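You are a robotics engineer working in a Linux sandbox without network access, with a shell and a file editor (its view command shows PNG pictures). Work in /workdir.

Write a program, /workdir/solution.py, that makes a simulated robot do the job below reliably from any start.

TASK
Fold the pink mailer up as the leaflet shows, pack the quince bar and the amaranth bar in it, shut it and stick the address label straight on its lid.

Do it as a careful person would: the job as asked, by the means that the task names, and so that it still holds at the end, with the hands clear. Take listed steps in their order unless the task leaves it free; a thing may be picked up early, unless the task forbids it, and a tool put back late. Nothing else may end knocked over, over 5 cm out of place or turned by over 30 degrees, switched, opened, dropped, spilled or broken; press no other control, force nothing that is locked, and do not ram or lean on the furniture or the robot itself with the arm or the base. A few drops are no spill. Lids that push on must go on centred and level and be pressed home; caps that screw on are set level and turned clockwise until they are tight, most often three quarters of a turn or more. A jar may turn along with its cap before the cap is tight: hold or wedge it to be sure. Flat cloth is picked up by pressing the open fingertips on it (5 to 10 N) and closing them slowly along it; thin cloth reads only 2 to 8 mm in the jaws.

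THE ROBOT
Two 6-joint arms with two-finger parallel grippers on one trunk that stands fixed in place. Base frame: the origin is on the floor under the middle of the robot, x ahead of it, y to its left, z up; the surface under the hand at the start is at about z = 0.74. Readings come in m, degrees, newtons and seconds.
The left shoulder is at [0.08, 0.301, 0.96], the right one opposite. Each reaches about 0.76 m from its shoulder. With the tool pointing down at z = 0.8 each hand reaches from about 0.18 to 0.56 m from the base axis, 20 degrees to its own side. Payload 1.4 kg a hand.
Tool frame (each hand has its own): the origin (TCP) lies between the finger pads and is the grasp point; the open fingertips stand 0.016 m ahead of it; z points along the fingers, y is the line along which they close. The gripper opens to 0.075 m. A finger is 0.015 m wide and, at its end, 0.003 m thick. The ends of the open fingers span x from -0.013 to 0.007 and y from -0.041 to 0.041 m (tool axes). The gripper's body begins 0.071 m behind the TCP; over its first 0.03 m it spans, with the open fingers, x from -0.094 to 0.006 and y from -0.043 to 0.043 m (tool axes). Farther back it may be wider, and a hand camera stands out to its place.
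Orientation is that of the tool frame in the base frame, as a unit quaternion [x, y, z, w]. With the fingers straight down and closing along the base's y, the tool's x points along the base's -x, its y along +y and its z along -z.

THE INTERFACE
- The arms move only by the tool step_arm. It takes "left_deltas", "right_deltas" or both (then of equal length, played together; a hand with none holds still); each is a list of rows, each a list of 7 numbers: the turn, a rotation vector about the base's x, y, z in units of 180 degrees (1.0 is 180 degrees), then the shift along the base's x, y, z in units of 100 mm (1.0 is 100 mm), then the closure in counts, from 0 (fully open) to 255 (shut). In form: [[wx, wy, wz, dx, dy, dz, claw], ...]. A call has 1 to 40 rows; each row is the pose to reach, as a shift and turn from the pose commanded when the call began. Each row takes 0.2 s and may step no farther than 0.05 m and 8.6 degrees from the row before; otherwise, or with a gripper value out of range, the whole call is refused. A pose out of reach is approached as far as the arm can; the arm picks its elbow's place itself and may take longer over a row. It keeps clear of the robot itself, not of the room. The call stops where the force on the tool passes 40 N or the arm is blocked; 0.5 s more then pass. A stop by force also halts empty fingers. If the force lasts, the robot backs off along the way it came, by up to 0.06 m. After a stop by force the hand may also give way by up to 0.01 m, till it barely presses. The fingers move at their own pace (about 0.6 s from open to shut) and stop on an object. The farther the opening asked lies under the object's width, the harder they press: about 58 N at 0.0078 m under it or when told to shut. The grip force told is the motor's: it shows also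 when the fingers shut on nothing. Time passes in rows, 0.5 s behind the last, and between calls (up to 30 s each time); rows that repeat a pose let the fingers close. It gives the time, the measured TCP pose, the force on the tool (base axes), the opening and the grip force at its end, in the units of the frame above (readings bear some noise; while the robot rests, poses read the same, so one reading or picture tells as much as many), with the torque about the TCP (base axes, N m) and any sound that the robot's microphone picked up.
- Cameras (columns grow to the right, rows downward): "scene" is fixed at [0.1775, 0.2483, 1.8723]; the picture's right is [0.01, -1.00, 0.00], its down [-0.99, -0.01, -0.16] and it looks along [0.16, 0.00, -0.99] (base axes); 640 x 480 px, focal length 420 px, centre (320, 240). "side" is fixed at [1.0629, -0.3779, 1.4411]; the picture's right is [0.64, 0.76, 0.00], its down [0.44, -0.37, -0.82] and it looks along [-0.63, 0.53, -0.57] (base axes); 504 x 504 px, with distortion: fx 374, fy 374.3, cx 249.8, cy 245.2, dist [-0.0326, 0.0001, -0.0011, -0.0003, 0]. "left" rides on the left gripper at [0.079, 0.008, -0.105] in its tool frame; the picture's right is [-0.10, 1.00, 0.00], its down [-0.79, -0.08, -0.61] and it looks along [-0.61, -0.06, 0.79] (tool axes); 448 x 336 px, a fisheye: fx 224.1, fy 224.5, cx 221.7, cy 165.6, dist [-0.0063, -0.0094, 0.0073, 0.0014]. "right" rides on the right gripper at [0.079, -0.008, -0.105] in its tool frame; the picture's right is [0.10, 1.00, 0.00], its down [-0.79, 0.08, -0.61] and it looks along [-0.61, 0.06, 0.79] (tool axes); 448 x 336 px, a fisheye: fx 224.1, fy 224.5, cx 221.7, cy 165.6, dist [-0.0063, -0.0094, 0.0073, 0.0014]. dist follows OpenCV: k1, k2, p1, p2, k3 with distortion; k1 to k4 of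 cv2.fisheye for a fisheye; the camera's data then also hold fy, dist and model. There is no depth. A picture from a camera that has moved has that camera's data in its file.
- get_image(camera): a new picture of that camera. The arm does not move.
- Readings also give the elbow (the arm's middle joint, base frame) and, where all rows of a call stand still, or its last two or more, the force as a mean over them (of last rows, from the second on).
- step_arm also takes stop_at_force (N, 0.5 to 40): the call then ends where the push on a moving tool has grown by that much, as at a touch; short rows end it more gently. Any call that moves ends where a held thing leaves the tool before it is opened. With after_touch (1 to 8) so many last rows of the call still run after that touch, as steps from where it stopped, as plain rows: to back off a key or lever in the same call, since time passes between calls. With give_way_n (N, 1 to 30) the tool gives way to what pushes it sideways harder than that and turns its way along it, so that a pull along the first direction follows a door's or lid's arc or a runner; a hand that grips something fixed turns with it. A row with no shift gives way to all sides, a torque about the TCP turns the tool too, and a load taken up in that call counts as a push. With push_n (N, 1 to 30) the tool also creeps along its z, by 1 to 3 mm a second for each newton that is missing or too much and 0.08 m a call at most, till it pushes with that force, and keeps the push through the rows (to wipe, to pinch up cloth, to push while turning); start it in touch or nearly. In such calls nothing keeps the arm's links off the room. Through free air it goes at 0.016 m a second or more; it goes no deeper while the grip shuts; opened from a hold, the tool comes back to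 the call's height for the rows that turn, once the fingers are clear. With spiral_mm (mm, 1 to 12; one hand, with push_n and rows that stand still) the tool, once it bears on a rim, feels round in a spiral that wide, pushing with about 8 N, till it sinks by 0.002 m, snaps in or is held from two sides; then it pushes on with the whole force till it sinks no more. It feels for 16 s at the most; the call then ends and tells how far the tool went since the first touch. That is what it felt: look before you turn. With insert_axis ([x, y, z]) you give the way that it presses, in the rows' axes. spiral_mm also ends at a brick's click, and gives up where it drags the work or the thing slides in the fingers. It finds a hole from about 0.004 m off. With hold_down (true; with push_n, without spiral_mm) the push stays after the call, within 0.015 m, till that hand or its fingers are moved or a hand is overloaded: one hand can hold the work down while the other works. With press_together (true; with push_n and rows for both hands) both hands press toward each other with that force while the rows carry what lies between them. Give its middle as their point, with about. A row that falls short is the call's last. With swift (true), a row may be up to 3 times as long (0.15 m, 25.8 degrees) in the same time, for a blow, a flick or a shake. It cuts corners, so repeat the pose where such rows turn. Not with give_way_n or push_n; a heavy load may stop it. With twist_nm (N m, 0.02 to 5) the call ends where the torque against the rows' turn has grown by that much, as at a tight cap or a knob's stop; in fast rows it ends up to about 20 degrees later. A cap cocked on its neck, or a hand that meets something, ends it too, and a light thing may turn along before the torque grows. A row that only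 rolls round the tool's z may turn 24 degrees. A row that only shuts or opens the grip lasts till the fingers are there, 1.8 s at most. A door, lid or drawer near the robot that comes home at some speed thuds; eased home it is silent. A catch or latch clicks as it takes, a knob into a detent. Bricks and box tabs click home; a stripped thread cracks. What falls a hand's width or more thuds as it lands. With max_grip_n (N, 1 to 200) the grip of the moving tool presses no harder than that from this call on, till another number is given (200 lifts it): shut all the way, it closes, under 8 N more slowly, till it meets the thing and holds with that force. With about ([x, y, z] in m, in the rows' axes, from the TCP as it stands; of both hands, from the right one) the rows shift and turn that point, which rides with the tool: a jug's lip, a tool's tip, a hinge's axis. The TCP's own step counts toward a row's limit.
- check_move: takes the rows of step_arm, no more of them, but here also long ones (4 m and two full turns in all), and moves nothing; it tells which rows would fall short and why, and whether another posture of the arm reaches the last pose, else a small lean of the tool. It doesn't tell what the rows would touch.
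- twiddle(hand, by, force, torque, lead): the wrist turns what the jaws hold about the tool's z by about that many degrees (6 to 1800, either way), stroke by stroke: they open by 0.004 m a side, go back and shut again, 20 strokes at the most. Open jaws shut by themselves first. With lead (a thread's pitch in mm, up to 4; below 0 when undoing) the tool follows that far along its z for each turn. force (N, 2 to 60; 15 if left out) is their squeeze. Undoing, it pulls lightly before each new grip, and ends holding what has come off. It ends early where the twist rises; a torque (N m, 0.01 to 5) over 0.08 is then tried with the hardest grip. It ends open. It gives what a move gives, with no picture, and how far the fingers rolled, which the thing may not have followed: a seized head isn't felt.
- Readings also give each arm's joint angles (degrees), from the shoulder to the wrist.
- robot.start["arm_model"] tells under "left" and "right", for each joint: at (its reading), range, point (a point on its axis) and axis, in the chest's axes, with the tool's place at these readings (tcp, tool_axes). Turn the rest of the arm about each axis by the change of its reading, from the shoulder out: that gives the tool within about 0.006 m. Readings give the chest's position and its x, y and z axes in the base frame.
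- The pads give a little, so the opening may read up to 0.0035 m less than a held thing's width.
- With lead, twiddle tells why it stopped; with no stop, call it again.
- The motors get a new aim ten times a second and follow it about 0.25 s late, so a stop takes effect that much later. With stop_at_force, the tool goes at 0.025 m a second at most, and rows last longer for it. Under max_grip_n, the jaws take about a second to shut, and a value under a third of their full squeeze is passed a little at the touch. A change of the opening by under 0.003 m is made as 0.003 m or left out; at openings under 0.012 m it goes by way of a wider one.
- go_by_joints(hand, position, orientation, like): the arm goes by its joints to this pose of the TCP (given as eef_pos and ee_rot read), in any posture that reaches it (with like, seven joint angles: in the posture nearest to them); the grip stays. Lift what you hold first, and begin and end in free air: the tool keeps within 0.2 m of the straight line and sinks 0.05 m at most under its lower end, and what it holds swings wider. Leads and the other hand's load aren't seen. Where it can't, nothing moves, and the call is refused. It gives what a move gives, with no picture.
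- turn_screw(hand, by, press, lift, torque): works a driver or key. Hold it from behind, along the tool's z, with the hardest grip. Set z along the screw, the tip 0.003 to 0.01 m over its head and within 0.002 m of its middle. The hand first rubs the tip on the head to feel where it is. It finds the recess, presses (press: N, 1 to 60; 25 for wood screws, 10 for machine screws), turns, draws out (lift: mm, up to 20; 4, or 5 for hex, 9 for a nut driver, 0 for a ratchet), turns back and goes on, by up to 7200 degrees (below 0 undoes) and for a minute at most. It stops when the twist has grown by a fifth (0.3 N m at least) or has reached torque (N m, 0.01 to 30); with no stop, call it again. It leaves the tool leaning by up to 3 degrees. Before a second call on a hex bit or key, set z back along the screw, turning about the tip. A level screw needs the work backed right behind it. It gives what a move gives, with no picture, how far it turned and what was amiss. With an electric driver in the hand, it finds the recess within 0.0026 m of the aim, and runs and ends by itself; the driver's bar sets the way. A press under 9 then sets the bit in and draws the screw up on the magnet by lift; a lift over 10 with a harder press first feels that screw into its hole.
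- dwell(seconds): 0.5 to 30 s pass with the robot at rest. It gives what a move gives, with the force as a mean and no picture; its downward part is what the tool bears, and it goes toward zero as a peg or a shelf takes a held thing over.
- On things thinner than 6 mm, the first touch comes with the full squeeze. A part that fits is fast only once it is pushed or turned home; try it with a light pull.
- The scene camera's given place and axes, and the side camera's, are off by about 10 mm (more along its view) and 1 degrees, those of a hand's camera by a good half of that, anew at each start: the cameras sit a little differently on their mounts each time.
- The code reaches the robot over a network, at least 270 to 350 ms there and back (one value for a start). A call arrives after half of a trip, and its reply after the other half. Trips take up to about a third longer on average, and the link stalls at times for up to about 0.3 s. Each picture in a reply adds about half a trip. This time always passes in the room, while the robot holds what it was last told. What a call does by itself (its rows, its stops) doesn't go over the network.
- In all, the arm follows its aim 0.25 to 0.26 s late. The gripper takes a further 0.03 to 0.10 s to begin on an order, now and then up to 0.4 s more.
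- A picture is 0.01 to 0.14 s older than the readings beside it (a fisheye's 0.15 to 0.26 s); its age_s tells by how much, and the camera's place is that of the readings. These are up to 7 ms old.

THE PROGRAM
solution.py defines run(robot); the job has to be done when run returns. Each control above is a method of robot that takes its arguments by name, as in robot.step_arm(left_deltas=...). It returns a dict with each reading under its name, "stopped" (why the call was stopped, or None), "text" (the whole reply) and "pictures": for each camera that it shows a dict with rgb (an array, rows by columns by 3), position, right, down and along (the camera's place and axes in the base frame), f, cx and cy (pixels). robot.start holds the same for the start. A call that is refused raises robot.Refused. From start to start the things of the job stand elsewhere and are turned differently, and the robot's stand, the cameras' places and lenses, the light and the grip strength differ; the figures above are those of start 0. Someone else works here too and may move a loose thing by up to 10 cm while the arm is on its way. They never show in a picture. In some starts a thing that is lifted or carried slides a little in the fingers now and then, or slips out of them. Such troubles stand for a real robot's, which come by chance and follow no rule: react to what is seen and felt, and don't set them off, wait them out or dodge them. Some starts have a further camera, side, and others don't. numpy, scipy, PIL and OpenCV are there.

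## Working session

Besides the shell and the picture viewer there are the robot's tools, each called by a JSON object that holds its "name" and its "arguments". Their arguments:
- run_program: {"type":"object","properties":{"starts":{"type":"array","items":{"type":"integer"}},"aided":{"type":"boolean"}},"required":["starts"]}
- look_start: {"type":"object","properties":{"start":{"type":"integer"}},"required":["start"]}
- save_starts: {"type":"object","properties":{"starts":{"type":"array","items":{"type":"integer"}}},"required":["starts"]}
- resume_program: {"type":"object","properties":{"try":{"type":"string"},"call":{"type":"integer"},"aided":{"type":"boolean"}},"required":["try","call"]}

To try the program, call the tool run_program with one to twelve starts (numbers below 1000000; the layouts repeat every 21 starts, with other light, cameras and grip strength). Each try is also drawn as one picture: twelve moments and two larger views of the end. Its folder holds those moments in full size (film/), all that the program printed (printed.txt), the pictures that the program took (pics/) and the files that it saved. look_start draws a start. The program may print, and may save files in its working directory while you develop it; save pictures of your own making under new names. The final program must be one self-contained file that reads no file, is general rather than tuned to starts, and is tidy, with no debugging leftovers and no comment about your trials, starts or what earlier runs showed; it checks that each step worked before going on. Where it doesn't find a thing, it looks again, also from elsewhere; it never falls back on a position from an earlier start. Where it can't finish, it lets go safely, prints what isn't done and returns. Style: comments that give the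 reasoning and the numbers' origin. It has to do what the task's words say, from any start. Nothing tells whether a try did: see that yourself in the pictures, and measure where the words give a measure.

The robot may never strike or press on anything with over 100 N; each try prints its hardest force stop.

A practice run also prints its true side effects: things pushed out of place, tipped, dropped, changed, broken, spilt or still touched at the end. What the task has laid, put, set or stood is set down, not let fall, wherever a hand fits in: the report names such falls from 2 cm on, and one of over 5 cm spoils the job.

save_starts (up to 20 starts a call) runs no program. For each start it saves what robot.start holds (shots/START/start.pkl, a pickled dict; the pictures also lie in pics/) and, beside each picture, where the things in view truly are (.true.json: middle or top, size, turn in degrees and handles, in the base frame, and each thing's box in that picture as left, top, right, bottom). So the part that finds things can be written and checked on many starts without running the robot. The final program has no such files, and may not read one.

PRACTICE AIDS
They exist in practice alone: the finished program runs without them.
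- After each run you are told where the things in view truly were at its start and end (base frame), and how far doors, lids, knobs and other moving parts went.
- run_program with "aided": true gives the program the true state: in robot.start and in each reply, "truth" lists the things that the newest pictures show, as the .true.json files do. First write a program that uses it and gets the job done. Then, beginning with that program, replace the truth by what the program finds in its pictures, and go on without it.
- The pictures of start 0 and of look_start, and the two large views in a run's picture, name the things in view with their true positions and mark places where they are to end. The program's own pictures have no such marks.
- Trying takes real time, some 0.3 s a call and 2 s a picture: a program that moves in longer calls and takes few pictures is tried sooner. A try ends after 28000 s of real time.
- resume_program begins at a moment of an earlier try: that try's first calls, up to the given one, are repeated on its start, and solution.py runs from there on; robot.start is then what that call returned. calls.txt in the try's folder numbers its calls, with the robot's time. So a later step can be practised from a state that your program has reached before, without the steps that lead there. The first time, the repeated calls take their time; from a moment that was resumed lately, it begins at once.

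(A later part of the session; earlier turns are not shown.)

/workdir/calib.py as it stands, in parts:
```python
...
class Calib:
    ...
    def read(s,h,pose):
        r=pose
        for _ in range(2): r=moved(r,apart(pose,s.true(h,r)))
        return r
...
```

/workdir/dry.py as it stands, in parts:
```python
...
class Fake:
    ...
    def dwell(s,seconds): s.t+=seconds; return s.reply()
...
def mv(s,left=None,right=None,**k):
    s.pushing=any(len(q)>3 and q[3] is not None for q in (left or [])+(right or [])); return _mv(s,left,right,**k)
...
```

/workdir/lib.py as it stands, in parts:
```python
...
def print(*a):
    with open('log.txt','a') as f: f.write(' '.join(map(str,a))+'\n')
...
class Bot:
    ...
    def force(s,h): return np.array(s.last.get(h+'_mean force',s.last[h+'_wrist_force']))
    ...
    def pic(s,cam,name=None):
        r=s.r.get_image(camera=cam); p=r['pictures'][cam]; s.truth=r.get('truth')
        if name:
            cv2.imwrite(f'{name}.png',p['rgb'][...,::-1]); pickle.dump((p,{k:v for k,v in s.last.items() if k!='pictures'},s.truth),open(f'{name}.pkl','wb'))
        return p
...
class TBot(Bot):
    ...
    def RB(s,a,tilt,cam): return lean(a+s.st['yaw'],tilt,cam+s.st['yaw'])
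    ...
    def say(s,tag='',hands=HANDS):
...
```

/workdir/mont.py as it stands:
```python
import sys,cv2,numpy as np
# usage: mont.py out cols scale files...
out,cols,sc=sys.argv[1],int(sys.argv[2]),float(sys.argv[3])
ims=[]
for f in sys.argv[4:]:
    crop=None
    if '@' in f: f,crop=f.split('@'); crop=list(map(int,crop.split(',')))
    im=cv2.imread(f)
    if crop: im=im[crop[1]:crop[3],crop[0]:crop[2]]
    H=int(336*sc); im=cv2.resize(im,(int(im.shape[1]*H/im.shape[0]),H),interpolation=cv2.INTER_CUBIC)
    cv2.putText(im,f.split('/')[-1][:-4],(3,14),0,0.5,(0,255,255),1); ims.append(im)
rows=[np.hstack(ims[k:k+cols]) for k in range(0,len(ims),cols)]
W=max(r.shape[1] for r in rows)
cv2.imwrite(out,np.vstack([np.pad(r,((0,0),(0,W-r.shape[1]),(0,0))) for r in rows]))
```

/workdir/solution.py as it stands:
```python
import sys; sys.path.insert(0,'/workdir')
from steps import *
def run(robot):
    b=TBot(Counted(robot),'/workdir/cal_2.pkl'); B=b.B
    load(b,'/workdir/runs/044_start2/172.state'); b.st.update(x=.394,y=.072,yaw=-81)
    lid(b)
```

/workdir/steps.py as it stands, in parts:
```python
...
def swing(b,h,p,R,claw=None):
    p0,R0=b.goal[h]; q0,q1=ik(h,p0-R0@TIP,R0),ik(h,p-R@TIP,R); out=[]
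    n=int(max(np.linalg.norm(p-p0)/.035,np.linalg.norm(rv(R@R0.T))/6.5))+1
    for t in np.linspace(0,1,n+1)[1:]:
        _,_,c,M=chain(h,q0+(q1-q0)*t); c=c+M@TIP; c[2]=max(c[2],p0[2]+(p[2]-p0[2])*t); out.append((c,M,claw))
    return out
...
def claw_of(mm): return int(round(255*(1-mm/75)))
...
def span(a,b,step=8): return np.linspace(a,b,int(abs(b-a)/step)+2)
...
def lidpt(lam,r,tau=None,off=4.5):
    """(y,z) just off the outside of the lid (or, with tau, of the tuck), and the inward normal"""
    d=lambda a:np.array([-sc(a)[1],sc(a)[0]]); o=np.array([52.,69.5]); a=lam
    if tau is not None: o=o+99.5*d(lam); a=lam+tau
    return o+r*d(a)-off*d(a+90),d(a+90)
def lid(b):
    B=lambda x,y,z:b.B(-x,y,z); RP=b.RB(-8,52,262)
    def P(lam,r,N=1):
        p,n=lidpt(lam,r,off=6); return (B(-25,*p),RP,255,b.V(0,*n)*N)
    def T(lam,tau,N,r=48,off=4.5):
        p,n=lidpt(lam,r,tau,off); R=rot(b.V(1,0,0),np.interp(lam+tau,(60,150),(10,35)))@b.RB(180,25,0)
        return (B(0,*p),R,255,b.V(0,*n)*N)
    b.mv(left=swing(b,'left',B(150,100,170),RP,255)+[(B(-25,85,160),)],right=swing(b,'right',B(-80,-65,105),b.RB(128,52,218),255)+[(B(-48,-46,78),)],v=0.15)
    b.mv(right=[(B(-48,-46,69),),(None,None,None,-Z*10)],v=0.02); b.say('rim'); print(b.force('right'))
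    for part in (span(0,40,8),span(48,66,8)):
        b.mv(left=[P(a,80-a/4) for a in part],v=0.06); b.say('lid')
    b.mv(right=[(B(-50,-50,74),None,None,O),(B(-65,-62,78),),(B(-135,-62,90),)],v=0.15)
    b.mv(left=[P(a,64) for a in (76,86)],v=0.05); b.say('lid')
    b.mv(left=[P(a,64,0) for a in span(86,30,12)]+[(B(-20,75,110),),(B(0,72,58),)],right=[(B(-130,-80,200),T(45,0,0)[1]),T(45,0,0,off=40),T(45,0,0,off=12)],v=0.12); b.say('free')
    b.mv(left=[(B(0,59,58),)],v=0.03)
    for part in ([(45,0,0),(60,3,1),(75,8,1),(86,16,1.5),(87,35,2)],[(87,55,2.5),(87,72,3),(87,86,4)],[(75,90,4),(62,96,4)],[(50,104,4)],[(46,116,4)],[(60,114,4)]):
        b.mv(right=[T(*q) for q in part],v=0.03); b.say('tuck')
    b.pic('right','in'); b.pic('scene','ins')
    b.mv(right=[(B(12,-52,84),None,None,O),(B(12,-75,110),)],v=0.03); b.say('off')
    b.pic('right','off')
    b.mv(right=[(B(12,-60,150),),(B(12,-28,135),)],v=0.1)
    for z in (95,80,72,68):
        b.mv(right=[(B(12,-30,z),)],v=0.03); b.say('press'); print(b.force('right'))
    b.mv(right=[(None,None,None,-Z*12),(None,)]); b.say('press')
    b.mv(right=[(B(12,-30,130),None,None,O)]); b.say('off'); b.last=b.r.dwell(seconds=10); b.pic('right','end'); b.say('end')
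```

{"name": "resume_program", "arguments": {"try": "044_start2", "call": 172, "aided": true}}

```text
start 2: the program ran to its end; ended at 530 s after 6 calls; force stops 0; side effects: dulces box lid is still touched; picture: runs/051_start2/film.png
truly, at the start (base frame, m): pink mailer middle [0.375, -0.019, 0.741], turned -68.0 degrees; quince bar middle [0.354, 0.323, 0.75], turned 17.0 degrees; pink mailer inside top [0.378, -0.018, 0.743], turned -68.0 degrees; amaranth bar middle [0.543, 0.259, 0.749], turned -116.0 degrees; address label middle [0.458, -0.297, 0.815], turned -123.0 degrees; pink mailer front wall middle [0.296, -0.051, 0.741], turned to 0.0 degrees (shut 90.0, open 0.0); pink mailer right front ear middle [0.337, -0.15, 0.741], turned to -0.0 degrees (shut 90.0, open 0.0); pink mailer left inner wall middle [0.301, 0.163, 0.741], turned to -0.0 degrees (shut 90.0, open 0.0); pink mailer left wall top middle [0.315, 0.129, 0.741], turned to -0.0 degrees (shut 90.0, open 0.0); pink mailer right outer wall middle [0.421, -0.133, 0.741], turned to -0.0 degrees (shut 90.0, open 0.0); pink mailer left outer wall middle [0.329, 0.094, 0.741], turned to -0.0 degrees (shut 90.0, open 0.0); pink mailer right wall top middle [0.435, -0.167, 0.741], turned to -0.0 degrees (shut 90.0, open 0.0); pink mailer left back ear middle [0.412, 0.112, 0.741], turned to 0.0 degrees (shut 90.0, open 0.0); pink mailer left front ear middle [0.256, 0.049, 0.741], turned to -0.0 degrees (shut 90.0, open 0.0); pink mailer right inner wall middle [0.448, -0.201, 0.741], turned to -0.0 degrees (shut 90.0, open 0.0); pink mailer right back ear middle [0.493, -0.088, 0.741], turned to 0.0 degrees (shut 90.0, open 0.0)
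truly, at the end (base frame, m): pink mailer middle [0.336, 0.061, 0.741], turned -81.0 degrees; quince bar middle [0.342, 0.064, 0.753], turned -82.0 degrees; pink mailer inside top [0.34, 0.062, 0.743], turned -81.0 degrees; amaranth bar middle [0.341, 0.053, 0.772], turned 87.0 degrees; address label middle [0.41, -0.258, 0.74], turned -126.0 degrees; pink mailer lid middle [0.372, 0.067, 0.857], turned to 15.2 degrees (shut 90.0, open 0.0); pink mailer back wall middle [0.386, 0.069, 0.776], turned to 91.1 degrees (shut 90.0, open 0.0); pink mailer right wall top middle [0.349, -0.023, 0.81], turned to 88.0 degrees (shut 90.0, open 0.0); pink mailer right lid wing middle [0.36, -0.014, 0.85], turned to 88.4 degrees (shut 90.0, open 0.0); pink mailer right outer wall middle [0.35, -0.026, 0.776], turned to 89.6 degrees (shut 90.0, open 0.0); pink mailer right inner wall middle [0.349, -0.019, 0.777], turned to 91.4 degrees (shut 90.0, open 0.0); pink mailer right front ear middle [0.321, -0.027, 0.774], turned to 89.5 degrees (shut 90.0, open 0.0); pink mailer left lid wing middle [0.336, 0.139, 0.85], turned to 89.4 degrees (shut 90.0, open 0.0); pink mailer tuck flap middle [0.348, 0.063, 0.934], turned to 2.4 degrees (shut 90.0, open 0.0); pink mailer left wall top middle [0.323, 0.145, 0.81], turned to 82.4 degrees (shut 90.0, open 0.0); pink mailer left inner wall middle [0.323, 0.142, 0.777], turned to 97.0 degrees (shut 90.0, open 0.0)
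truly, parts that move: pink mailer front wall turns from 90 (shut) to 0 (open) degrees: 0 at the start, 0 to 90.8 on the way, 90.5 at the end; pink mailer right front ear turns from 90 (shut) to 0 (open) degrees: -0 at the start, -0 to 89.5 on the way, 89.5 at the end; pink mailer left inner wall turns from 90 (shut) to 0 (open) degrees: -0 at the start, -0 to 97 on the way, 97 at the end; pink mailer left wall top turns from 90 (shut) to 0 (open) degrees: -0 at the start, -0 to 82.4 on the way, 82.4 at the end; pink mailer right outer wall turns from 90 (shut) to 0 (open) degrees: -0 at the start, -0 to 89.7 on the way, 89.6 at the end; pink mailer left outer wall turns from 90 (shut) to 0 (open) degrees: -0 at the start, -0 to 89.6 on the way, 89.6 at the end; pink mailer right wall top turns from 90 (shut) to 0 (open) degrees: -0 at the start, -0 to 88 on the way, 88 at the end; pink mailer left back ear turns from 90 (shut) to 0 (open) degrees: 0 at the start, 0 to 0 on the way, 0 at the end
```

```bash
cd /workdir; D=$(ls -d runs/* | tail -1); cat $D/log.txt; python mont.py tmp/a.png 4 0.9 $D/in.png $D/off.png $D/end.png $D/ins.png@220,180,420,380 2>&1 | tail -1
```

```text
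#174 rim l 27,85,159 r 51,-48,68 Rfear=90 Rwall top=84 Rinner=95 Router=90 front=90 Rwing=88 Lwing=90 back=90 Lwall top=82 
[ 0.1 -0.9 13. ]
#175 lid l 27,18,127 e2,7,0 r 51,-53,64 e3,-7,-5 lid=15 Rwall top=87 Rinner=93 box off -0,-1 yaw 0 tilt 10
#176 lid l 32,9,112 e7,13,11 r 52,-53,64 e4,-7,-5 lid=34 box off -0,-1 yaw 0 tilt 9
#178 lid l 26,-10,80 r 138,-63,87 lid=15 Linner=97 box off 2,-59 yaw 0 tilt 0
AttributeError: 'NoneType' object has no attribute 'shape'
```

```bash
cd /workdir; python - <<'E'
s=open('steps.py').read()
s=s[:s.index('def lid(b):')]+'''def lid(b):
    B=b.B; RP=b.RB(0,50,270); X0=28
    def P(lam,r,N=1):
        p,n=lidpt(lam,r,off=6); return (B(X0,*p),RP,255,b.V(0,*n)*N)
    def T(lam,tau,N,r=48,off=4.5):
        p,n=lidpt(lam,r,tau,off); R=rot(b.V(1,0,0),np.interp(lam+tau,(60,150),(10,35)))@b.RB(0,30,180)
        return (B(X0,*p),R,255,b.V(0,*n)*N)
    RH=rot(b.V(0,1,0),32)@b.RB(90,25,270)
    b.mv(left=swing(b,'left',B(-150,90,170),RP,255)+[(B(X0,85,160),)],right=[(B(115,-20,100),RH,255),(B(100,0,80),),(B(83.5,0,80),)],v=0.15)
    b.mv(right=[(B(83,0,73),),(None,None,None,-Z*20)],v=0.02); b.say('rim'); print(b.force('right'))
    for part in (span(0,40,8),span(48,76,8)):
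        b.mv(left=[P(a,80-a/4,2) for a in part],v=0.06); b.say('lid')
    b.mv(left=[P(a,70,0) for a in span(76,25,12)]+[(B(0,20,190),),T(42,0,0,off=40),T(42,0,0,off=12)],v=0.12); b.say('free')
    for part in ([(42,0,0),(60,3,1),(75,8,1),(86,16,1.5),(87,35,3)],[(87,55,4),(87,72,5),(87,86,6)],[(75,90,6),(62,96,6)],[(50,104,6)],[(46,116,6)],[(60,114,6)]):
        b.mv(left=[T(*q) for q in part],v=0.03); b.say('tuck')
    b.pic('left','in'); b.pic('scene','ins')
    b.mv(left=[(B(X0,-52,84),None,None,O),(B(X0,-75,110),)],v=0.03); b.say('off')
    b.pic('left','off')
    b.mv(left=[(B(0,-60,150),),(B(0,-28,135),)],right=[(None,None,None,O),(B(130,0,115),)],v=0.1)
    for z in (95,80,72):
        b.mv(left=[(B(0,-30,z),)],v=0.03); b.say('press'); print(b.force('left'))
    b.mv(left=[(None,None,None,-Z*14),(None,)]); b.say('press')
    b.mv(left=[(B(0,-30,130),None,None,O)]); b.say('off'); b.last=b.r.dwell(seconds=10); b.pic('left','end'); b.say('end')
'''
open('steps.py','w').write(s)
E
python dry.py 2>&1| grep -E "margin|slab|hands|Error"
```

```text
(no output)
```

{"name": "resume_program", "arguments": {"try": "044_start2", "call": 172, "aided": true}}

```text
start 2: the program ran to its end; ended at 542 s after 7 calls; force stops 0; side effects: dulces box flap is still touched; dulces box right roll is still touched; picture: runs/052_start2/film.png
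truly, at the start (base frame, m): pink mailer middle [0.375, -0.019, 0.741], turned -68.0 degrees; quince bar middle [0.354, 0.323, 0.75], turned 17.0 degrees; pink mailer inside top [0.378, -0.018, 0.743], turned -68.0 degrees; amaranth bar middle [0.543, 0.259, 0.749], turned -116.0 degrees; address label middle [0.458, -0.297, 0.815], turned -123.0 degrees; pink mailer front wall middle [0.296, -0.051, 0.741], turned to 0.0 degrees (shut 90.0, open 0.0); pink mailer right front ear middle [0.337, -0.15, 0.741], turned to -0.0 degrees (shut 90.0, open 0.0); pink mailer left inner wall middle [0.301, 0.163, 0.741], turned to -0.0 degrees (shut 90.0, open 0.0); pink mailer left wall top middle [0.315, 0.129, 0.741], turned to -0.0 degrees (shut 90.0, open 0.0); pink mailer right outer wall middle [0.421, -0.133, 0.741], turned to -0.0 degrees (shut 90.0, open 0.0); pink mailer left outer wall middle [0.329, 0.094, 0.741], turned to -0.0 degrees (shut 90.0, open 0.0); pink mailer right wall top middle [0.435, -0.167, 0.741], turned to -0.0 degrees (shut 90.0, open 0.0); pink mailer left back ear middle [0.412, 0.112, 0.741], turned to 0.0 degrees (shut 90.0, open 0.0); pink mailer left front ear middle [0.256, 0.049, 0.741], turned to -0.0 degrees (shut 90.0, open 0.0); pink mailer right inner wall middle [0.448, -0.201, 0.741], turned to -0.0 degrees (shut 90.0, open 0.0); pink mailer right back ear middle [0.493, -0.088, 0.741], turned to 0.0 degrees (shut 90.0, open 0.0)
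truly, at the end (base frame, m): pink mailer middle [0.434, 0.064, 0.741], turned -92.0 degrees; quince bar middle [0.434, 0.067, 0.753], turned -90.0 degrees; amaranth bar middle [0.432, 0.056, 0.772], turned 79.0 degrees; pink mailer right wall top middle [0.431, -0.021, 0.81], turned to 84.2 degrees (shut 90.0, open 0.0); pink mailer tuck flap middle [0.368, 0.066, 0.79], turned to 61.1 degrees (shut 90.0, open 0.0); pink mailer right lid wing middle [0.431, -0.014, 0.787], turned to 89.2 degrees (shut 90.0, open 0.0); pink mailer front wall middle [0.383, 0.065, 0.775], turned to 91.2 degrees (shut 90.0, open 0.0); pink mailer right outer wall middle [0.431, -0.024, 0.776], turned to 90.4 degrees (shut 90.0, open 0.0); pink mailer right inner wall middle [0.431, -0.017, 0.777], turned to 95.2 degrees (shut 90.0, open 0.0); pink mailer right front ear middle [0.403, -0.02, 0.773], turned to 90.0 degrees (shut 90.0, open 0.0); pink mailer lid middle [0.434, 0.064, 0.812], turned to 85.4 degrees (shut 90.0, open 0.0); pink mailer back wall middle [0.484, 0.062, 0.776], turned to 91.2 degrees (shut 90.0, open 0.0); pink mailer left lid wing middle [0.435, 0.141, 0.787], turned to 89.5 degrees (shut 90.0, open 0.0); pink mailer left inner wall middle [0.436, 0.145, 0.777], turned to 96.9 degrees (shut 90.0, open 0.0); pink mailer left wall top middle [0.436, 0.149, 0.81], turned to 82.4 degrees (shut 90.0, open 0.0); pink mailer left outer wall middle [0.436, 0.152, 0.776], turned to 89.6 degrees (shut 90.0, open 0.0)
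truly, parts that move: pink mailer front wall turns from 90 (shut) to 0 (open) degrees: 0 at the start, 0 to 91.2 on the way, 91.2 at the end; pink mailer right front ear turns from 90 (shut) to 0 (open) degrees: -0 at the start, -0 to 90.1 on the way, 90 at the end; pink mailer left inner wall turns from 90 (shut) to 0 (open) degrees: -0 at the start, -0 to 96.9 on the way, 96.9 at the end; pink mailer left wall top turns from 90 (shut) to 0 (open) degrees: -0 at the start, -0 to 82.4 on the way, 82.4 at the end; pink mailer right outer wall turns from 90 (shut) to 0 (open) degrees: -0 at the start, -0 to 90.4 on the way, 90.4 at the end; pink mailer left outer wall turns from 90 (shut) to 0 (open) degrees: -0 at the start, -0 to 89.6 on the way, 89.6 at the end; pink mailer right wall top turns from 90 (shut) to 0 (open) degrees: -0 at the start, -0 to 84.2 on the way, 84.2 at the end; pink mailer left back ear turns from 90 (shut) to 0 (open) degrees: 0 at the start, 0 to 0 on the way, 0 at the end
```

```bash
cd /workdir; D=$(ls -d runs/* | tail -1); cat $D/log.txt; python mont.py tmp/a.png 4 0.9 $D/in.png $D/off.png $D/end.png $D/ins.png@220,180,420,380 2>&1 | tail -1
```

```text
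#174 rim l 29,83,161 r 89,-10,62 e6,-10,-11 Rwall top=84 Router=90 Rinner=95 Rwing=88 Rfear=90 front=90 back=90 Lwing=90 Lwall top=82 
[-0.3 -2.5 25.1]
#175 lid l 30,11,127 r 89,-10,62 e6,-10,-11 lid=34 
#176 lid l 30,-8,92 r 89,-10,62 e6,-10,-11 lid=69 
#177 free l 29,-38,186 r 89,-10,62 e6,-10,-11 tuck flap=3 lid=36 
#178 tuck l 28,-89,54 r 89,-10,62 e6,-10,-11 tuck flap=36 lid=87 
#179 tuck l 30,-43,43 e2,15,15 r 99,10,63 e16,10,-10 tuck flap=61 Linner=97 box off 14,38 yaw -11 tilt 0
AttributeError: 'NoneType' object has no attribute 'shape'
```

```bash
cd /workdir; python - <<'E'
s=open('steps.py').read()
s=s.replace("([(42,0,0),(60,3,1),(75,8,1),(86,16,1.5),(87,35,3)],[(87,55,4),(87,72,5),(87,86,6)],[(75,90,6),(62,96,6)],[(50,104,6)],[(46,116,6)],[(60,114,6)])","([(42,0,0),(60,3,1),(75,8,1),(86,16,1.5),(87,35,2),(85,52,3)],[(78,64,3)],[(70,77,4)],[(60,90,4)],[(50,102,5)],[(46,116,5)],[(60,114,5)])").replace("def T(lam,tau,N,r=48","def T(lam,tau,N,r=52").replace("-Z*20)],v=0.02); b.say('rim')","-Z*17)],v=0.02); b.say('rim')").replace("b.say('tuck')","b.say('tuck',['left'])")
open('steps.py','w').write(s)
E
```

```text
(no output)
```

{"name": "resume_program", "arguments": {"try": "044_start2", "call": 172, "aided": true}}

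```text
start 2: the program ran to its end; ended at 576 s after 24 calls; force stops 0; side effects: none; picture: runs/053_start2/film.png
truly, at the start (base frame, m): pink mailer middle [0.375, -0.019, 0.741], turned -68.0 degrees; quince bar middle [0.354, 0.323, 0.75], turned 17.0 degrees; pink mailer inside top [0.378, -0.018, 0.743], turned -68.0 degrees; amaranth bar middle [0.543, 0.259, 0.749], turned -116.0 degrees; address label middle [0.458, -0.297, 0.815], turned -123.0 degrees; pink mailer front wall middle [0.296, -0.051, 0.741], turned to 0.0 degrees (shut 90.0, open 0.0); pink mailer right front ear middle [0.337, -0.15, 0.741], turned to -0.0 degrees (shut 90.0, open 0.0); pink mailer left inner wall middle [0.301, 0.163, 0.741], turned to -0.0 degrees (shut 90.0, open 0.0); pink mailer left wall top middle [0.315, 0.129, 0.741], turned to -0.0 degrees (shut 90.0, open 0.0); pink mailer right outer wall middle [0.421, -0.133, 0.741], turned to -0.0 degrees (shut 90.0, open 0.0); pink mailer left outer wall middle [0.329, 0.094, 0.741], turned to -0.0 degrees (shut 90.0, open 0.0); pink mailer right wall top middle [0.435, -0.167, 0.741], turned to -0.0 degrees (shut 90.0, open 0.0); pink mailer left back ear middle [0.412, 0.112, 0.741], turned to 0.0 degrees (shut 90.0, open 0.0); pink mailer left front ear middle [0.256, 0.049, 0.741], turned to -0.0 degrees (shut 90.0, open 0.0); pink mailer right inner wall middle [0.448, -0.201, 0.741], turned to -0.0 degrees (shut 90.0, open 0.0); pink mailer right back ear middle [0.493, -0.088, 0.741], turned to 0.0 degrees (shut 90.0, open 0.0)
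truly, at the end (base frame, m): pink mailer middle [0.388, 0.079, 0.741], turned -82.0 degrees; quince bar middle [0.392, 0.081, 0.753], turned -82.0 degrees; pink mailer inside top [0.392, 0.079, 0.743], turned -82.0 degrees; amaranth bar middle [0.392, 0.07, 0.772], turned 87.0 degrees; address label middle [0.41, -0.258, 0.74], turned -126.0 degrees; pink mailer tuck flap middle [0.328, 0.07, 0.876], turned to 17.8 degrees (shut 90.0, open 0.0); pink mailer lid middle [0.397, 0.08, 0.838], turned to 53.8 degrees (shut 90.0, open 0.0); pink mailer right wall top middle [0.4, -0.006, 0.81], turned to 84.3 degrees (shut 90.0, open 0.0); pink mailer right lid wing middle [0.394, 0.001, 0.817], turned to 88.6 degrees (shut 90.0, open 0.0); pink mailer right outer wall middle [0.401, -0.009, 0.776], turned to 89.6 degrees (shut 90.0, open 0.0); pink mailer left lid wing middle [0.372, 0.154, 0.817], turned to 89.5 degrees (shut 90.0, open 0.0); pink mailer front wall middle [0.337, 0.071, 0.775], turned to 90.4 degrees (shut 90.0, open 0.0); pink mailer right inner wall middle [0.4, -0.002, 0.777], turned to 95.0 degrees (shut 90.0, open 0.0); pink mailer right front ear middle [0.372, -0.01, 0.774], turned to 89.5 degrees (shut 90.0, open 0.0); pink mailer left wall top middle [0.375, 0.163, 0.81], turned to 82.4 degrees (shut 90.0, open 0.0); pink mailer back wall middle [0.438, 0.086, 0.776], turned to 91.1 degrees (shut 90.0, open 0.0)
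truly, parts that move: pink mailer front wall turns from 90 (shut) to 0 (open) degrees: 0 at the start, 0 to 91.2 on the way, 90.4 at the end; pink mailer right front ear turns from 90 (shut) to 0 (open) degrees: -0 at the start, -0 to 90.1 on the way, 89.5 at the end; pink mailer left inner wall turns from 90 (shut) to 0 (open) degrees: -0 at the start, -0 to 97 on the way, 97 at the end; pink mailer left wall top turns from 90 (shut) to 0 (open) degrees: -0 at the start, -0 to 82.4 on the way, 82.4 at the end; pink mailer right outer wall turns from 90 (shut) to 0 (open) degrees: -0 at the start, -0 to 90.4 on the way, 89.6 at the end; pink mailer left outer wall turns from 90 (shut) to 0 (open) degrees: -0 at the start, -0 to 89.6 on the way, 89.6 at the end; pink mailer right wall top turns from 90 (shut) to 0 (open) degrees: -0 at the start, -0 to 84.4 on the way, 84.3 at the end; pink mailer left back ear turns from 90 (shut) to 0 (open) degrees: 0 at the start, 0 to 0 on the way, 0 at the end
```

```bash
cd /workdir; D=$(ls -d runs/* | tail -1); cat $D/log.txt; python mont.py tmp/a.png 4 0.9 $D/in.png $D/off.png $D/end.png $D/ins.png@220,180,420,380 2>&1 | tail -1
```

```text
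#174 rim l 29,83,161 r 88,-9,65 e5,-9,-8 Rwall top=84 Router=90 Rinner=95 Rwing=88 Rfear=90 front=90 back=90 Lwing=90 Lwall top=82 
[-1.5 -3.8 24.3]
#175 lid l 30,10,128 r 88,-9,65 e5,-9,-8 lid=34 
#176 lid l 30,-8,91 r 88,-9,65 e5,-9,-8 lid=70 
#177 free l 29,-41,189 r 88,-9,65 e5,-9,-8 tuck flap=3 lid=36 
#178 tuck l 29,-85,44 tuck flap=51 lid=86 Linner=97 
#179 tuck l 28,-86,48 e0,-5,-4 tuck flap=47 
#180 tuck l 27,-79,56 e-1,-6,-6 tuck flap=43 
#181 tuck l 26,-65,73 tuck flap=30 
#182 tuck l 26,-48,90 tuck flap=24 lid=81 
#183 tuck l 29,-31,96 e1,9,6 lid=75 
#184 tuck l 31,-31,80 e3,13,12 lid=86 
#187 off l 29,-74,110 r 87,-8,66 e4,-8,-7 lid=68 Lfear=90 
#190 press l 2,-29,97 r 133,-2,112 lid=72 
[-0.2  0.1  3.3]
#191 press l 3,-28,83 r 133,-2,112 lid=82 
[-0.3 -0.9  2.8]
#192 press l 4,-27,76 r 133,-2,112 lid=88 
[-0.7  3.2  2.1]
#193 press l 1,-30,71 r 133,-2,112 tuck flap=15 
#194 off l 2,-30,130 r 133,-2,112 tuck flap=18 lid=54 box off -8,-5 yaw -1 tilt 0
#196 end l 2,-30,130 r 133,-2,112 box off -8,-5 yaw -1 tilt 0
```

```bash
cd /workdir; python - <<'E'
s=open('steps.py').read()
a=s.index("    for part in ([(42,0,0)"); z=s.index("    b.pic('left','in')")
s=s[:a]+'''    b.mv(left=[T(*q) for q in [(42,0,0),(60,3,1),(75,8,1),(86,16,1.5),(87,35,2),(85,52,3)]],v=0.04); b.say('tuck',['left'])
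    def E(y,z,lean,N): return (B(X0,y,z),rot(b.V(1,0,0),lean)@b.RB(0,30,180),255,b.V(0,N,0))
    for part in ([(-92,34,25,2),(-92,19,22,2)],[(-90,41,20,3),(-80,64,20,3)],[(-64,78,22,4),(-44,81,25,5)],[(-26,79,30,6)]):
        b.mv(left=[E(*q) for q in part],v=0.04); b.say('edge',['left'])
    b.last=b.r.dwell(seconds=6)
    b.mv(left=[E(-60,82,30,0),E(-95,85,30,0),E(-95,110,33,0)],v=0.05); b.say('rest',['left'])
    for part in ([(50,76,0),(52,95,2)],[(50,116,4)],[(61,114,4)]):
        b.mv(left=[T(*q,r=44) for q in part],v=0.03); b.say('tuck',['left'])
'''+s[z:]
open('steps.py','w').write(s)
E
python dry.py 2>&1| grep -E "margin|slab|hands|Error"
```

```text
(no output)
```

{"name": "resume_program", "arguments": {"try": "044_start2", "call": 172, "aided": true}}

```text
start 2: the program ran to its end; ended at 571 s after 21 calls; force stops 0; side effects: dulces box flap is still touched; picture: runs/054_start2/film.png
truly, at the start (base frame, m): pink mailer middle [0.375, -0.019, 0.741], turned -68.0 degrees; quince bar middle [0.354, 0.323, 0.75], turned 17.0 degrees; pink mailer inside top [0.378, -0.018, 0.743], turned -68.0 degrees; amaranth bar middle [0.543, 0.259, 0.749], turned -116.0 degrees; address label middle [0.458, -0.297, 0.815], turned -123.0 degrees; pink mailer front wall middle [0.296, -0.051, 0.741], turned to 0.0 degrees (shut 90.0, open 0.0); pink mailer right front ear middle [0.337, -0.15, 0.741], turned to -0.0 degrees (shut 90.0, open 0.0); pink mailer left inner wall middle [0.301, 0.163, 0.741], turned to -0.0 degrees (shut 90.0, open 0.0); pink mailer left wall top middle [0.315, 0.129, 0.741], turned to -0.0 degrees (shut 90.0, open 0.0); pink mailer right outer wall middle [0.421, -0.133, 0.741], turned to -0.0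 degrees (shut 90.0, open 0.0); pink mailer left outer wall middle [0.329, 0.094, 0.741], turned to -0.0 degrees (shut 90.0, open 0.0); pink mailer right wall top middle [0.435, -0.167, 0.741], turned to -0.0 degrees (shut 90.0, open 0.0); pink mailer left back ear middle [0.412, 0.112, 0.741], turned to 0.0 degrees (shut 90.0, open 0.0); pink mailer left front ear middle [0.256, 0.049, 0.741], turned to -0.0 degrees (shut 90.0, open 0.0); pink mailer right inner wall middle [0.448, -0.201, 0.741], turned to -0.0 degrees (shut 90.0, open 0.0); pink mailer right back ear middle [0.493, -0.088, 0.741], turned to 0.0 degrees (shut 90.0, open 0.0)
truly, at the end (base frame, m): pink mailer middle [0.419, 0.078, 0.741], turned -80.0 degrees; quince bar middle [0.422, 0.08, 0.753], turned -80.0 degrees; pink mailer inside top [0.423, 0.078, 0.743], turned -80.0 degrees; amaranth bar middle [0.422, 0.07, 0.772], turned 89.0 degrees; address label middle [0.41, -0.258, 0.74], turned -126.0 degrees; pink mailer tuck flap middle [0.365, 0.068, 0.824], turned to 83.8 degrees (shut 90.0, open 0.0); pink mailer lid middle [0.425, 0.079, 0.83], turned to 66.4 degrees (shut 90.0, open 0.0); pink mailer front wall middle [0.368, 0.068, 0.775], turned to 90.6 degrees (shut 90.0, open 0.0); pink mailer right wall top middle [0.434, -0.006, 0.81], turned to 84.4 degrees (shut 90.0, open 0.0); pink mailer right lid wing middle [0.43, 0.001, 0.807], turned to 88.7 degrees (shut 90.0, open 0.0); pink mailer left lid wing middle [0.402, 0.153, 0.807], turned to 89.5 degrees (shut 90.0, open 0.0); pink mailer left wall top middle [0.403, 0.161, 0.81], turned to 82.4 degrees (shut 90.0, open 0.0); pink mailer right outer wall middle [0.435, -0.009, 0.776], turned to 89.6 degrees (shut 90.0,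 open 0.0); pink mailer right inner wall middle [0.434, -0.002, 0.777], turned to 95.0 degrees (shut 90.0, open 0.0); pink mailer left front ear middle [0.375, 0.156, 0.774], turned to 89.5 degrees (shut 90.0, open 0.0); pink mailer left inner wall middle [0.404, 0.158, 0.777], turned to 96.9 degrees (shut 90.0, open 0.0)
truly, parts that move: pink mailer front wall turns from 90 (shut) to 0 (open) degrees: 0 at the start, 0 to 91.2 on the way, 90.6 at the end; pink mailer right front ear turns from 90 (shut) to 0 (open) degrees: -0 at the start, -0 to 90.1 on the way, 89.5 at the end; pink mailer left inner wall turns from 90 (shut) to 0 (open) degrees: -0 at the start, -0 to 96.9 on the way, 96.9 at the end; pink mailer left wall top turns from 90 (shut) to 0 (open) degrees: -0 at the start, -0 to 82.4 on the way, 82.4 at the end; pink mailer right outer wall turns from 90 (shut) to 0 (open) degrees: -0 at the start, -0 to 90.4 on the way, 89.6 at the end; pink mailer left outer wall turns from 90 (shut) to 0 (open) degrees: -0 at the start, -0 to 89.6 on the way, 89.6 at the end; pink mailer right wall top turns from 90 (shut) to 0 (open) degrees: -0 at the start, -0 to 84.4 on the way, 84.4 at the end; pink mailer left back ear turns from 90 (shut) to 0 (open) degrees: 0 at the start, 0 to 0 on the way, 0 at the end
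```

```bash
cd /workdir; D=$(ls -d runs/* | tail -1); tail -n +6 $D/log.txt; python mont.py tmp/a.png 4 0.9 $D/in.png $D/off.png $D/end.png $D/ins.png@220,180,420,380 2>&1 | tail -1
```

```text
#178 tuck l 28,-85,45 tuck flap=50 lid=86 Linner=97 
#179 edge l 38,-87,28 e10,5,9 tuck flap=61 
#180 edge l 35,-82,65 e7,-2,1 tuck flap=72 lid=65 
#181 edge l 33,-37,88 e5,7,7 tuck flap=116 lid=38 
#182 edge l 33,-15,89 e5,11,10 tuck flap=135 lid=32 
#184 rest l 28,-96,110 tuck flap=80 lid=42 
#185 tuck l 28,-54,97 tuck flap=98 
#186 tuck l 27,-36,93 tuck flap=115 lid=35 
#187 tuck l 29,-38,79 e1,6,5 lid=43 
#190 off l 29,-75,110 r 87,-8,66 e4,-8,-7 tuck flap=80 
#193 press l 2,-31,95 r 135,-3,112 e5,-3,-3 tuck flap=84 lid=66 Lfear=90 box off -2,26 yaw 1 tilt 0
AttributeError: 'NoneType' object has no attribute 'shape'
```

```bash
cd /workdir; python - <<'E'
s=open('steps.py').read()
s=s.replace("E(-95,110,33,0)]","E(-90,125,30,0),E(-65,135,28,0)]").replace("([(50,76,0),(52,95,2)],[(50,116,4)],[(61,114,4)])","([(42,76,0),(48,96,2)],[(48,116,4)],[(65,113,3)])").replace("T(*q,r=44)","T(*q,r=41)")
open('steps.py','w').write(s)
E
python dry.py 2>&1| grep -E "margin|slab|hands|Error"
```

```text
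(no output)
```

{"name": "resume_program", "arguments": {"try": "044_start2", "call": 172, "aided": true}}

```text
start 2: the program ran to its end; ended at 571 s after 21 calls; force stops 0; side effects: dulces box flap is still touched; picture: runs/055_start2/film.png
truly, at the start (base frame, m): pink mailer middle [0.375, -0.019, 0.741], turned -68.0 degrees; quince bar middle [0.354, 0.323, 0.75], turned 17.0 degrees; pink mailer inside top [0.378, -0.018, 0.743], turned -68.0 degrees; amaranth bar middle [0.543, 0.259, 0.749], turned -116.0 degrees; address label middle [0.458, -0.297, 0.815], turned -123.0 degrees; pink mailer front wall middle [0.296, -0.051, 0.741], turned to 0.0 degrees (shut 90.0, open 0.0); pink mailer right front ear middle [0.337, -0.15, 0.741], turned to -0.0 degrees (shut 90.0, open 0.0); pink mailer left inner wall middle [0.301, 0.163, 0.741], turned to -0.0 degrees (shut 90.0, open 0.0); pink mailer left wall top middle [0.315, 0.129, 0.741], turned to -0.0 degrees (shut 90.0, open 0.0); pink mailer right outer wall middle [0.421, -0.133, 0.741], turned to -0.0 degrees (shut 90.0, open 0.0); pink mailer left outer wall middle [0.329, 0.094, 0.741], turned to -0.0 degrees (shut 90.0, open 0.0); pink mailer right wall top middle [0.435, -0.167, 0.741], turned to -0.0 degrees (shut 90.0, open 0.0); pink mailer left back ear middle [0.412, 0.112, 0.741], turned to 0.0 degrees (shut 90.0, open 0.0); pink mailer left front ear middle [0.256, 0.049, 0.741], turned to -0.0 degrees (shut 90.0, open 0.0); pink mailer right inner wall middle [0.448, -0.201, 0.741], turned to -0.0 degrees (shut 90.0, open 0.0); pink mailer right back ear middle [0.493, -0.088, 0.741], turned to 0.0 degrees (shut 90.0, open 0.0)
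truly, at the end (base frame, m): pink mailer middle [0.418, 0.077, 0.741], turned -79.0 degrees; quince bar middle [0.421, 0.079, 0.753], turned -79.0 degrees; pink mailer inside top [0.422, 0.078, 0.743], turned -79.0 degrees; amaranth bar middle [0.421, 0.069, 0.772], turned 90.0 degrees; address label middle [0.41, -0.258, 0.74], turned -126.0 degrees; pink mailer tuck flap middle [0.361, 0.066, 0.815], turned to 79.5 degrees (shut 90.0, open 0.0); pink mailer lid middle [0.422, 0.078, 0.825], turned to 71.7 degrees (shut 90.0, open 0.0); pink mailer front wall middle [0.367, 0.067, 0.775], turned to 90.6 degrees (shut 90.0, open 0.0); pink mailer right wall top middle [0.434, -0.007, 0.81], turned to 84.4 degrees (shut 90.0, open 0.0); pink mailer right lid wing middle [0.429, 0.0, 0.802], turned to 88.8 degrees (shut 90.0, open 0.0); pink mailer left lid wing middle [0.4, 0.152, 0.802], turned to 89.5 degrees (shut 90.0, open 0.0); pink mailer right front ear middle [0.406, -0.012, 0.774], turned to 89.5 degrees (shut 90.0, open 0.0); pink mailer left wall top middle [0.402, 0.161, 0.81], turned to 82.4 degrees (shut 90.0, open 0.0); pink mailer right outer wall middle [0.434, -0.01, 0.776], turned to 89.6 degrees (shut 90.0, open 0.0); pink mailer right inner wall middle [0.433, -0.003, 0.777], turned to 95.0 degrees (shut 90.0, open 0.0); pink mailer left front ear middle [0.374, 0.155, 0.774], turned to 89.5 degrees (shut 90.0, open 0.0)
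truly, parts that move: pink mailer front wall turns from 90 (shut) to 0 (open) degrees: 0 at the start, 0 to 91.2 on the way, 90.6 at the end; pink mailer right front ear turns from 90 (shut) to 0 (open) degrees: -0 at the start, -0 to 90.1 on the way, 89.5 at the end; pink mailer left inner wall turns from 90 (shut) to 0 (open) degrees: -0 at the start, -0 to 96.9 on the way, 96.9 at the end; pink mailer left wall top turns from 90 (shut) to 0 (open) degrees: -0 at the start, -0 to 82.4 on the way, 82.4 at the end; pink mailer right outer wall turns from 90 (shut) to 0 (open) degrees: -0 at the start, -0 to 90.4 on the way, 89.6 at the end; pink mailer left outer wall turns from 90 (shut) to 0 (open) degrees: -0 at the start, -0 to 89.6 on the way, 89.6 at the end; pink mailer right wall top turns from 90 (shut) to 0 (open) degrees: -0 at the start, -0 to 84.4 on the way, 84.4 at the end; pink mailer left back ear turns from 90 (shut) to 0 (open) degrees: 0 at the start, 0 to 0 on the way, 0 at the end
```

```bash
cd /workdir; D=$(ls -d runs/* | tail -1); tail -n +11 $D/log.txt; python mont.py tmp/a.png 4 0.9 $D/in.png $D/off.png $D/end.png $D/ins.png@220,180,420,380 2>&1 | tail -1
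```

```text
#184 rest l 29,-66,135 tuck flap=80 lid=41 
#185 tuck l 27,-51,106 tuck flap=98 lid=47 
#186 tuck l 28,-35,100 tuck flap=119 
#187 tuck l 29,-40,74 lid=53 
#190 off l 29,-75,109 r 87,-8,66 e4,-8,-7 tuck flap=80 lid=50 
#193 press l 3,-31,96 r 134,-3,111 lid=72 Lfear=90 box off -1,24 yaw 2 tilt 0
AttributeError: 'NoneType' object has no attribute 'shape'
```

View /workdir/tmp/a.png

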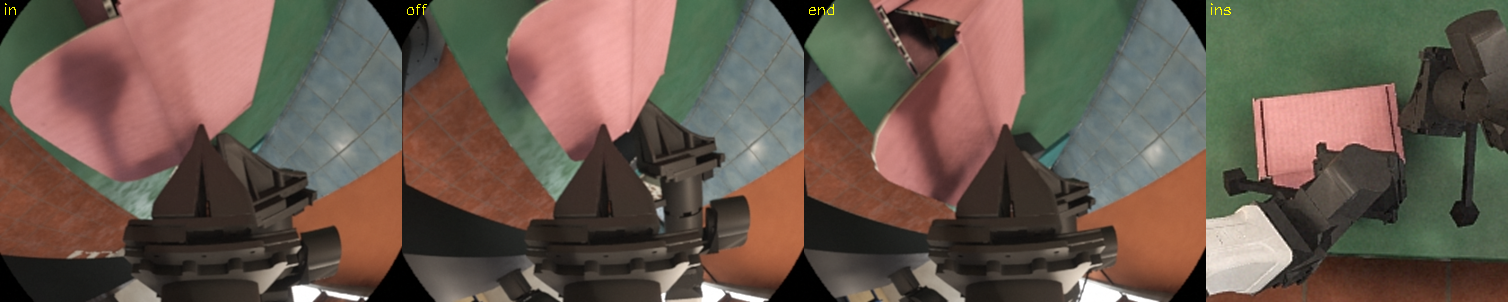

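```bash
cd /workdir; sed -i 's/^ims=\[\]/ims=[]; import os; os.path.exists(out) and os.remove(out)/; s/    im=cv2.imread(f)/    if not os.path.exists(f): continue\n    im=cv2.imread(f)/' mont.py; python - <<'E'
s=open('steps.py').read()
a=s.index("    b.mv(left=[E(-60,82"); z=s.index("    b.mv(left=[(B(0,-60,150),)")
s=s[:a]+'''    def V(p,q,N=0):
        d=q-p; w=np.linalg.norm(d); return (B(X0,*(p+q)/2),rot(b.V(1,0,0),np.degrees(np.arctan2(d[1],d[0])))@b.RB(0,30,180),claw_of(w),b.V(0,N,0))
    def VV(lam,tau,N,up=0,r=40): return V(lidpt(lam,r,tau,1.5+up)[0],lidpt(lam,99.5-r,None,1.5+up)[0],N)
    b.mv(left=[E(-60,82,30,0),E(-95,85,30,0),E(-90,135,25,0),E(-45,175,10,0),VV(42,80,0,16,26),VV(42,80,0,4,38)],v=0.06); b.say('rest',['left'])
    for part in ([(44,96,2)],[(47,116,3)],[(62,114,2)]):
        b.mv(left=[VV(*q) for q in part],v=0.03); b.say('vee',['left'])
    b.pic('left','in')
    b.mv(left=[V(np.array([-62,77.]),lidpt(64,60,None,1.5)[0]),V(np.array([-72,62.]),lidpt(80,60,None,1.5)[0])],v=0.03); b.say('down')
    b.mv(left=[(b.goal['left'][0]+Z*0.07,)],v=0.05); b.say('off'); b.pic('left','off')
'''+s[z:].replace("(B(0,-60,150),),(B(0,-28,135),)","(B(0,-28,135),b.RB(0,15,180),255)")
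open('steps.py','w').write(s)
E
python dry.py 2>&1| grep -E "margin|slab|hands|Error"
```

```text
(no output)
```

{"name": "resume_program", "arguments": {"try": "055_start2", "call": 172, "aided": true}}

```text
start 2: the program ran to its end; ended at 591 s after 27 calls; force stops 0; side effects: none; picture: runs/056_start2/film.png
truly, at the start (base frame, m): pink mailer middle [0.375, -0.019, 0.741], turned -68.0 degrees; quince bar middle [0.354, 0.323, 0.75], turned 17.0 degrees; pink mailer inside top [0.378, -0.018, 0.743], turned -68.0 degrees; amaranth bar middle [0.543, 0.259, 0.749], turned -116.0 degrees; address label middle [0.458, -0.297, 0.815], turned -123.0 degrees; pink mailer front wall middle [0.296, -0.051, 0.741], turned to 0.0 degrees (shut 90.0, open 0.0); pink mailer right front ear middle [0.337, -0.15, 0.741], turned to -0.0 degrees (shut 90.0, open 0.0); pink mailer left inner wall middle [0.301, 0.163, 0.741], turned to -0.0 degrees (shut 90.0, open 0.0); pink mailer left wall top middle [0.315, 0.129, 0.741], turned to -0.0 degrees (shut 90.0, open 0.0); pink mailer right outer wall middle [0.421, -0.133, 0.741], turned to -0.0 degrees (shut 90.0, open 0.0); pink mailer left outer wall middle [0.329, 0.094, 0.741], turned to -0.0 degrees (shut 90.0, open 0.0); pink mailer right wall top middle [0.435, -0.167, 0.741], turned to -0.0 degrees (shut 90.0, open 0.0); pink mailer left back ear middle [0.412, 0.112, 0.741], turned to 0.0 degrees (shut 90.0, open 0.0); pink mailer left front ear middle [0.256, 0.049, 0.741], turned to -0.0 degrees (shut 90.0, open 0.0); pink mailer right inner wall middle [0.448, -0.201, 0.741], turned to -0.0 degrees (shut 90.0, open 0.0); pink mailer right back ear middle [0.493, -0.088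, 0.741], turned to 0.0 degrees (shut 90.0, open 0.0)
truly, at the end (base frame, m): pink mailer middle [0.395, 0.074, 0.741], turned -81.0 degrees; quince bar middle [0.399, 0.076, 0.753], turned -81.0 degrees; pink mailer inside top [0.399, 0.074, 0.743], turned -81.0 degrees; amaranth bar middle [0.399, 0.066, 0.772], turned 88.0 degrees; address label middle [0.41, -0.258, 0.74], turned -126.0 degrees; pink mailer right wall top middle [0.409, -0.01, 0.81], turned to 84.4 degrees (shut 90.0, open 0.0); pink mailer lid middle [0.395, 0.074, 0.807], turned to 91.4 degrees (shut 90.0, open 0.0); pink mailer right outer wall middle [0.409, -0.014, 0.776], turned to 89.6 degrees (shut 90.0, open 0.0); pink mailer right lid wing middle [0.409, -0.002, 0.782], turned to 89.1 degrees (shut 90.0, open 0.0); pink mailer right inner wall middle [0.408, -0.007, 0.777], turned to 95.0 degrees (shut 90.0, open 0.0); pink mailer right front ear middle [0.38, -0.015, 0.774], turned to 89.5 degrees (shut 90.0, open 0.0); pink mailer tuck flap middle [0.347, 0.066, 0.775], turned to 88.3 degrees (shut 90.0, open 0.0); pink mailer front wall middle [0.344, 0.066, 0.775], turned to 89.2 degrees (shut 90.0, open 0.0); pink mailer left wall top middle [0.382, 0.158, 0.81], turned to 82.4 degrees (shut 90.0, open 0.0); pink mailer left lid wing middle [0.385, 0.15, 0.782], turned to 89.5 degrees (shut 90.0, open 0.0); pink mailer back wall middle [0.445, 0.082, 0.776], turned to 91.1 degrees (shut 90.0, open 0.0)
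truly, parts that move: pink mailer front wall turns from 90 (shut) to 0 (open) degrees: 0 at the start, 0 to 91.2 on the way, 89.2 at the end; pink mailer right front ear turns from 90 (shut) to 0 (open) degrees: -0 at the start, -0 to 90.1 on the way, 89.5 at the end; pink mailer left inner wall turns from 90 (shut) to 0 (open) degrees: -0 at the start, -0 to 96.9 on the way, 96.9 at the end; pink mailer left wall top turns from 90 (shut) to 0 (open) degrees: -0 at the start, -0 to 82.4 on the way, 82.4 at the end; pink mailer right outer wall turns from 90 (shut) to 0 (open) degrees: -0 at the start, -0 to 90.4 on the way, 89.6 at the end; pink mailer left outer wall turns from 90 (shut) to 0 (open) degrees: -0 at the start, -0 to 89.6 on the way, 89.6 at the end; pink mailer right wall top turns from 90 (shut) to 0 (open) degrees: -0 at the start, -0 to 84.4 on the way, 84.4 at the end; pink mailer left back ear turns from 90 (shut) to 0 (open) degrees: 0 at the start, 0 to 0 on the way, 0 at the end
```

```bash
cd /workdir; D=$(ls -d runs/* | tail -1); tail -n +11 $D/log.txt; python mont.py tmp/a.png 4 0.9 $D/in.png $D/off.png $D/end.png 2>&1 | tail -1
```

```text
#184 rest l 28,-18,124 tuck flap=80 lid=41 
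#185 vee l 27,-15,112 tuck flap=97 lid=48 
#186 vee l 27,-11,106 tuck flap=120 lid=52 
#187 vee l 29,-19,89 lid=64 
#189 down l 32,-35,77 e4,5,5 r 87,-8,66 e4,-8,-7 tuck flap=102 lid=74 
#190 off l 28,-39,142 r 87,-8,66 e4,-8,-7 
#193 press l 0,-30,96 r 134,-2,113 
[0.8 0.1 0.6]
#194 press l -1,-31,81 r 134,-2,113 lid=83 tuck flap=96 Lfear=90 
[ 0.1 -0.4  3. ]
#195 press l 0,-32,73 r 134,-2,113 lid=89 tuck flap=91 
[-0.6 -0.1  2.8]
#196 press l -1,-34,66 e-1,-4,-6 r 134,-2,113 
#197 off l 1,-31,129 r 134,-2,113 
#199 end l 1,-31,130 r 134,-2,113 
```

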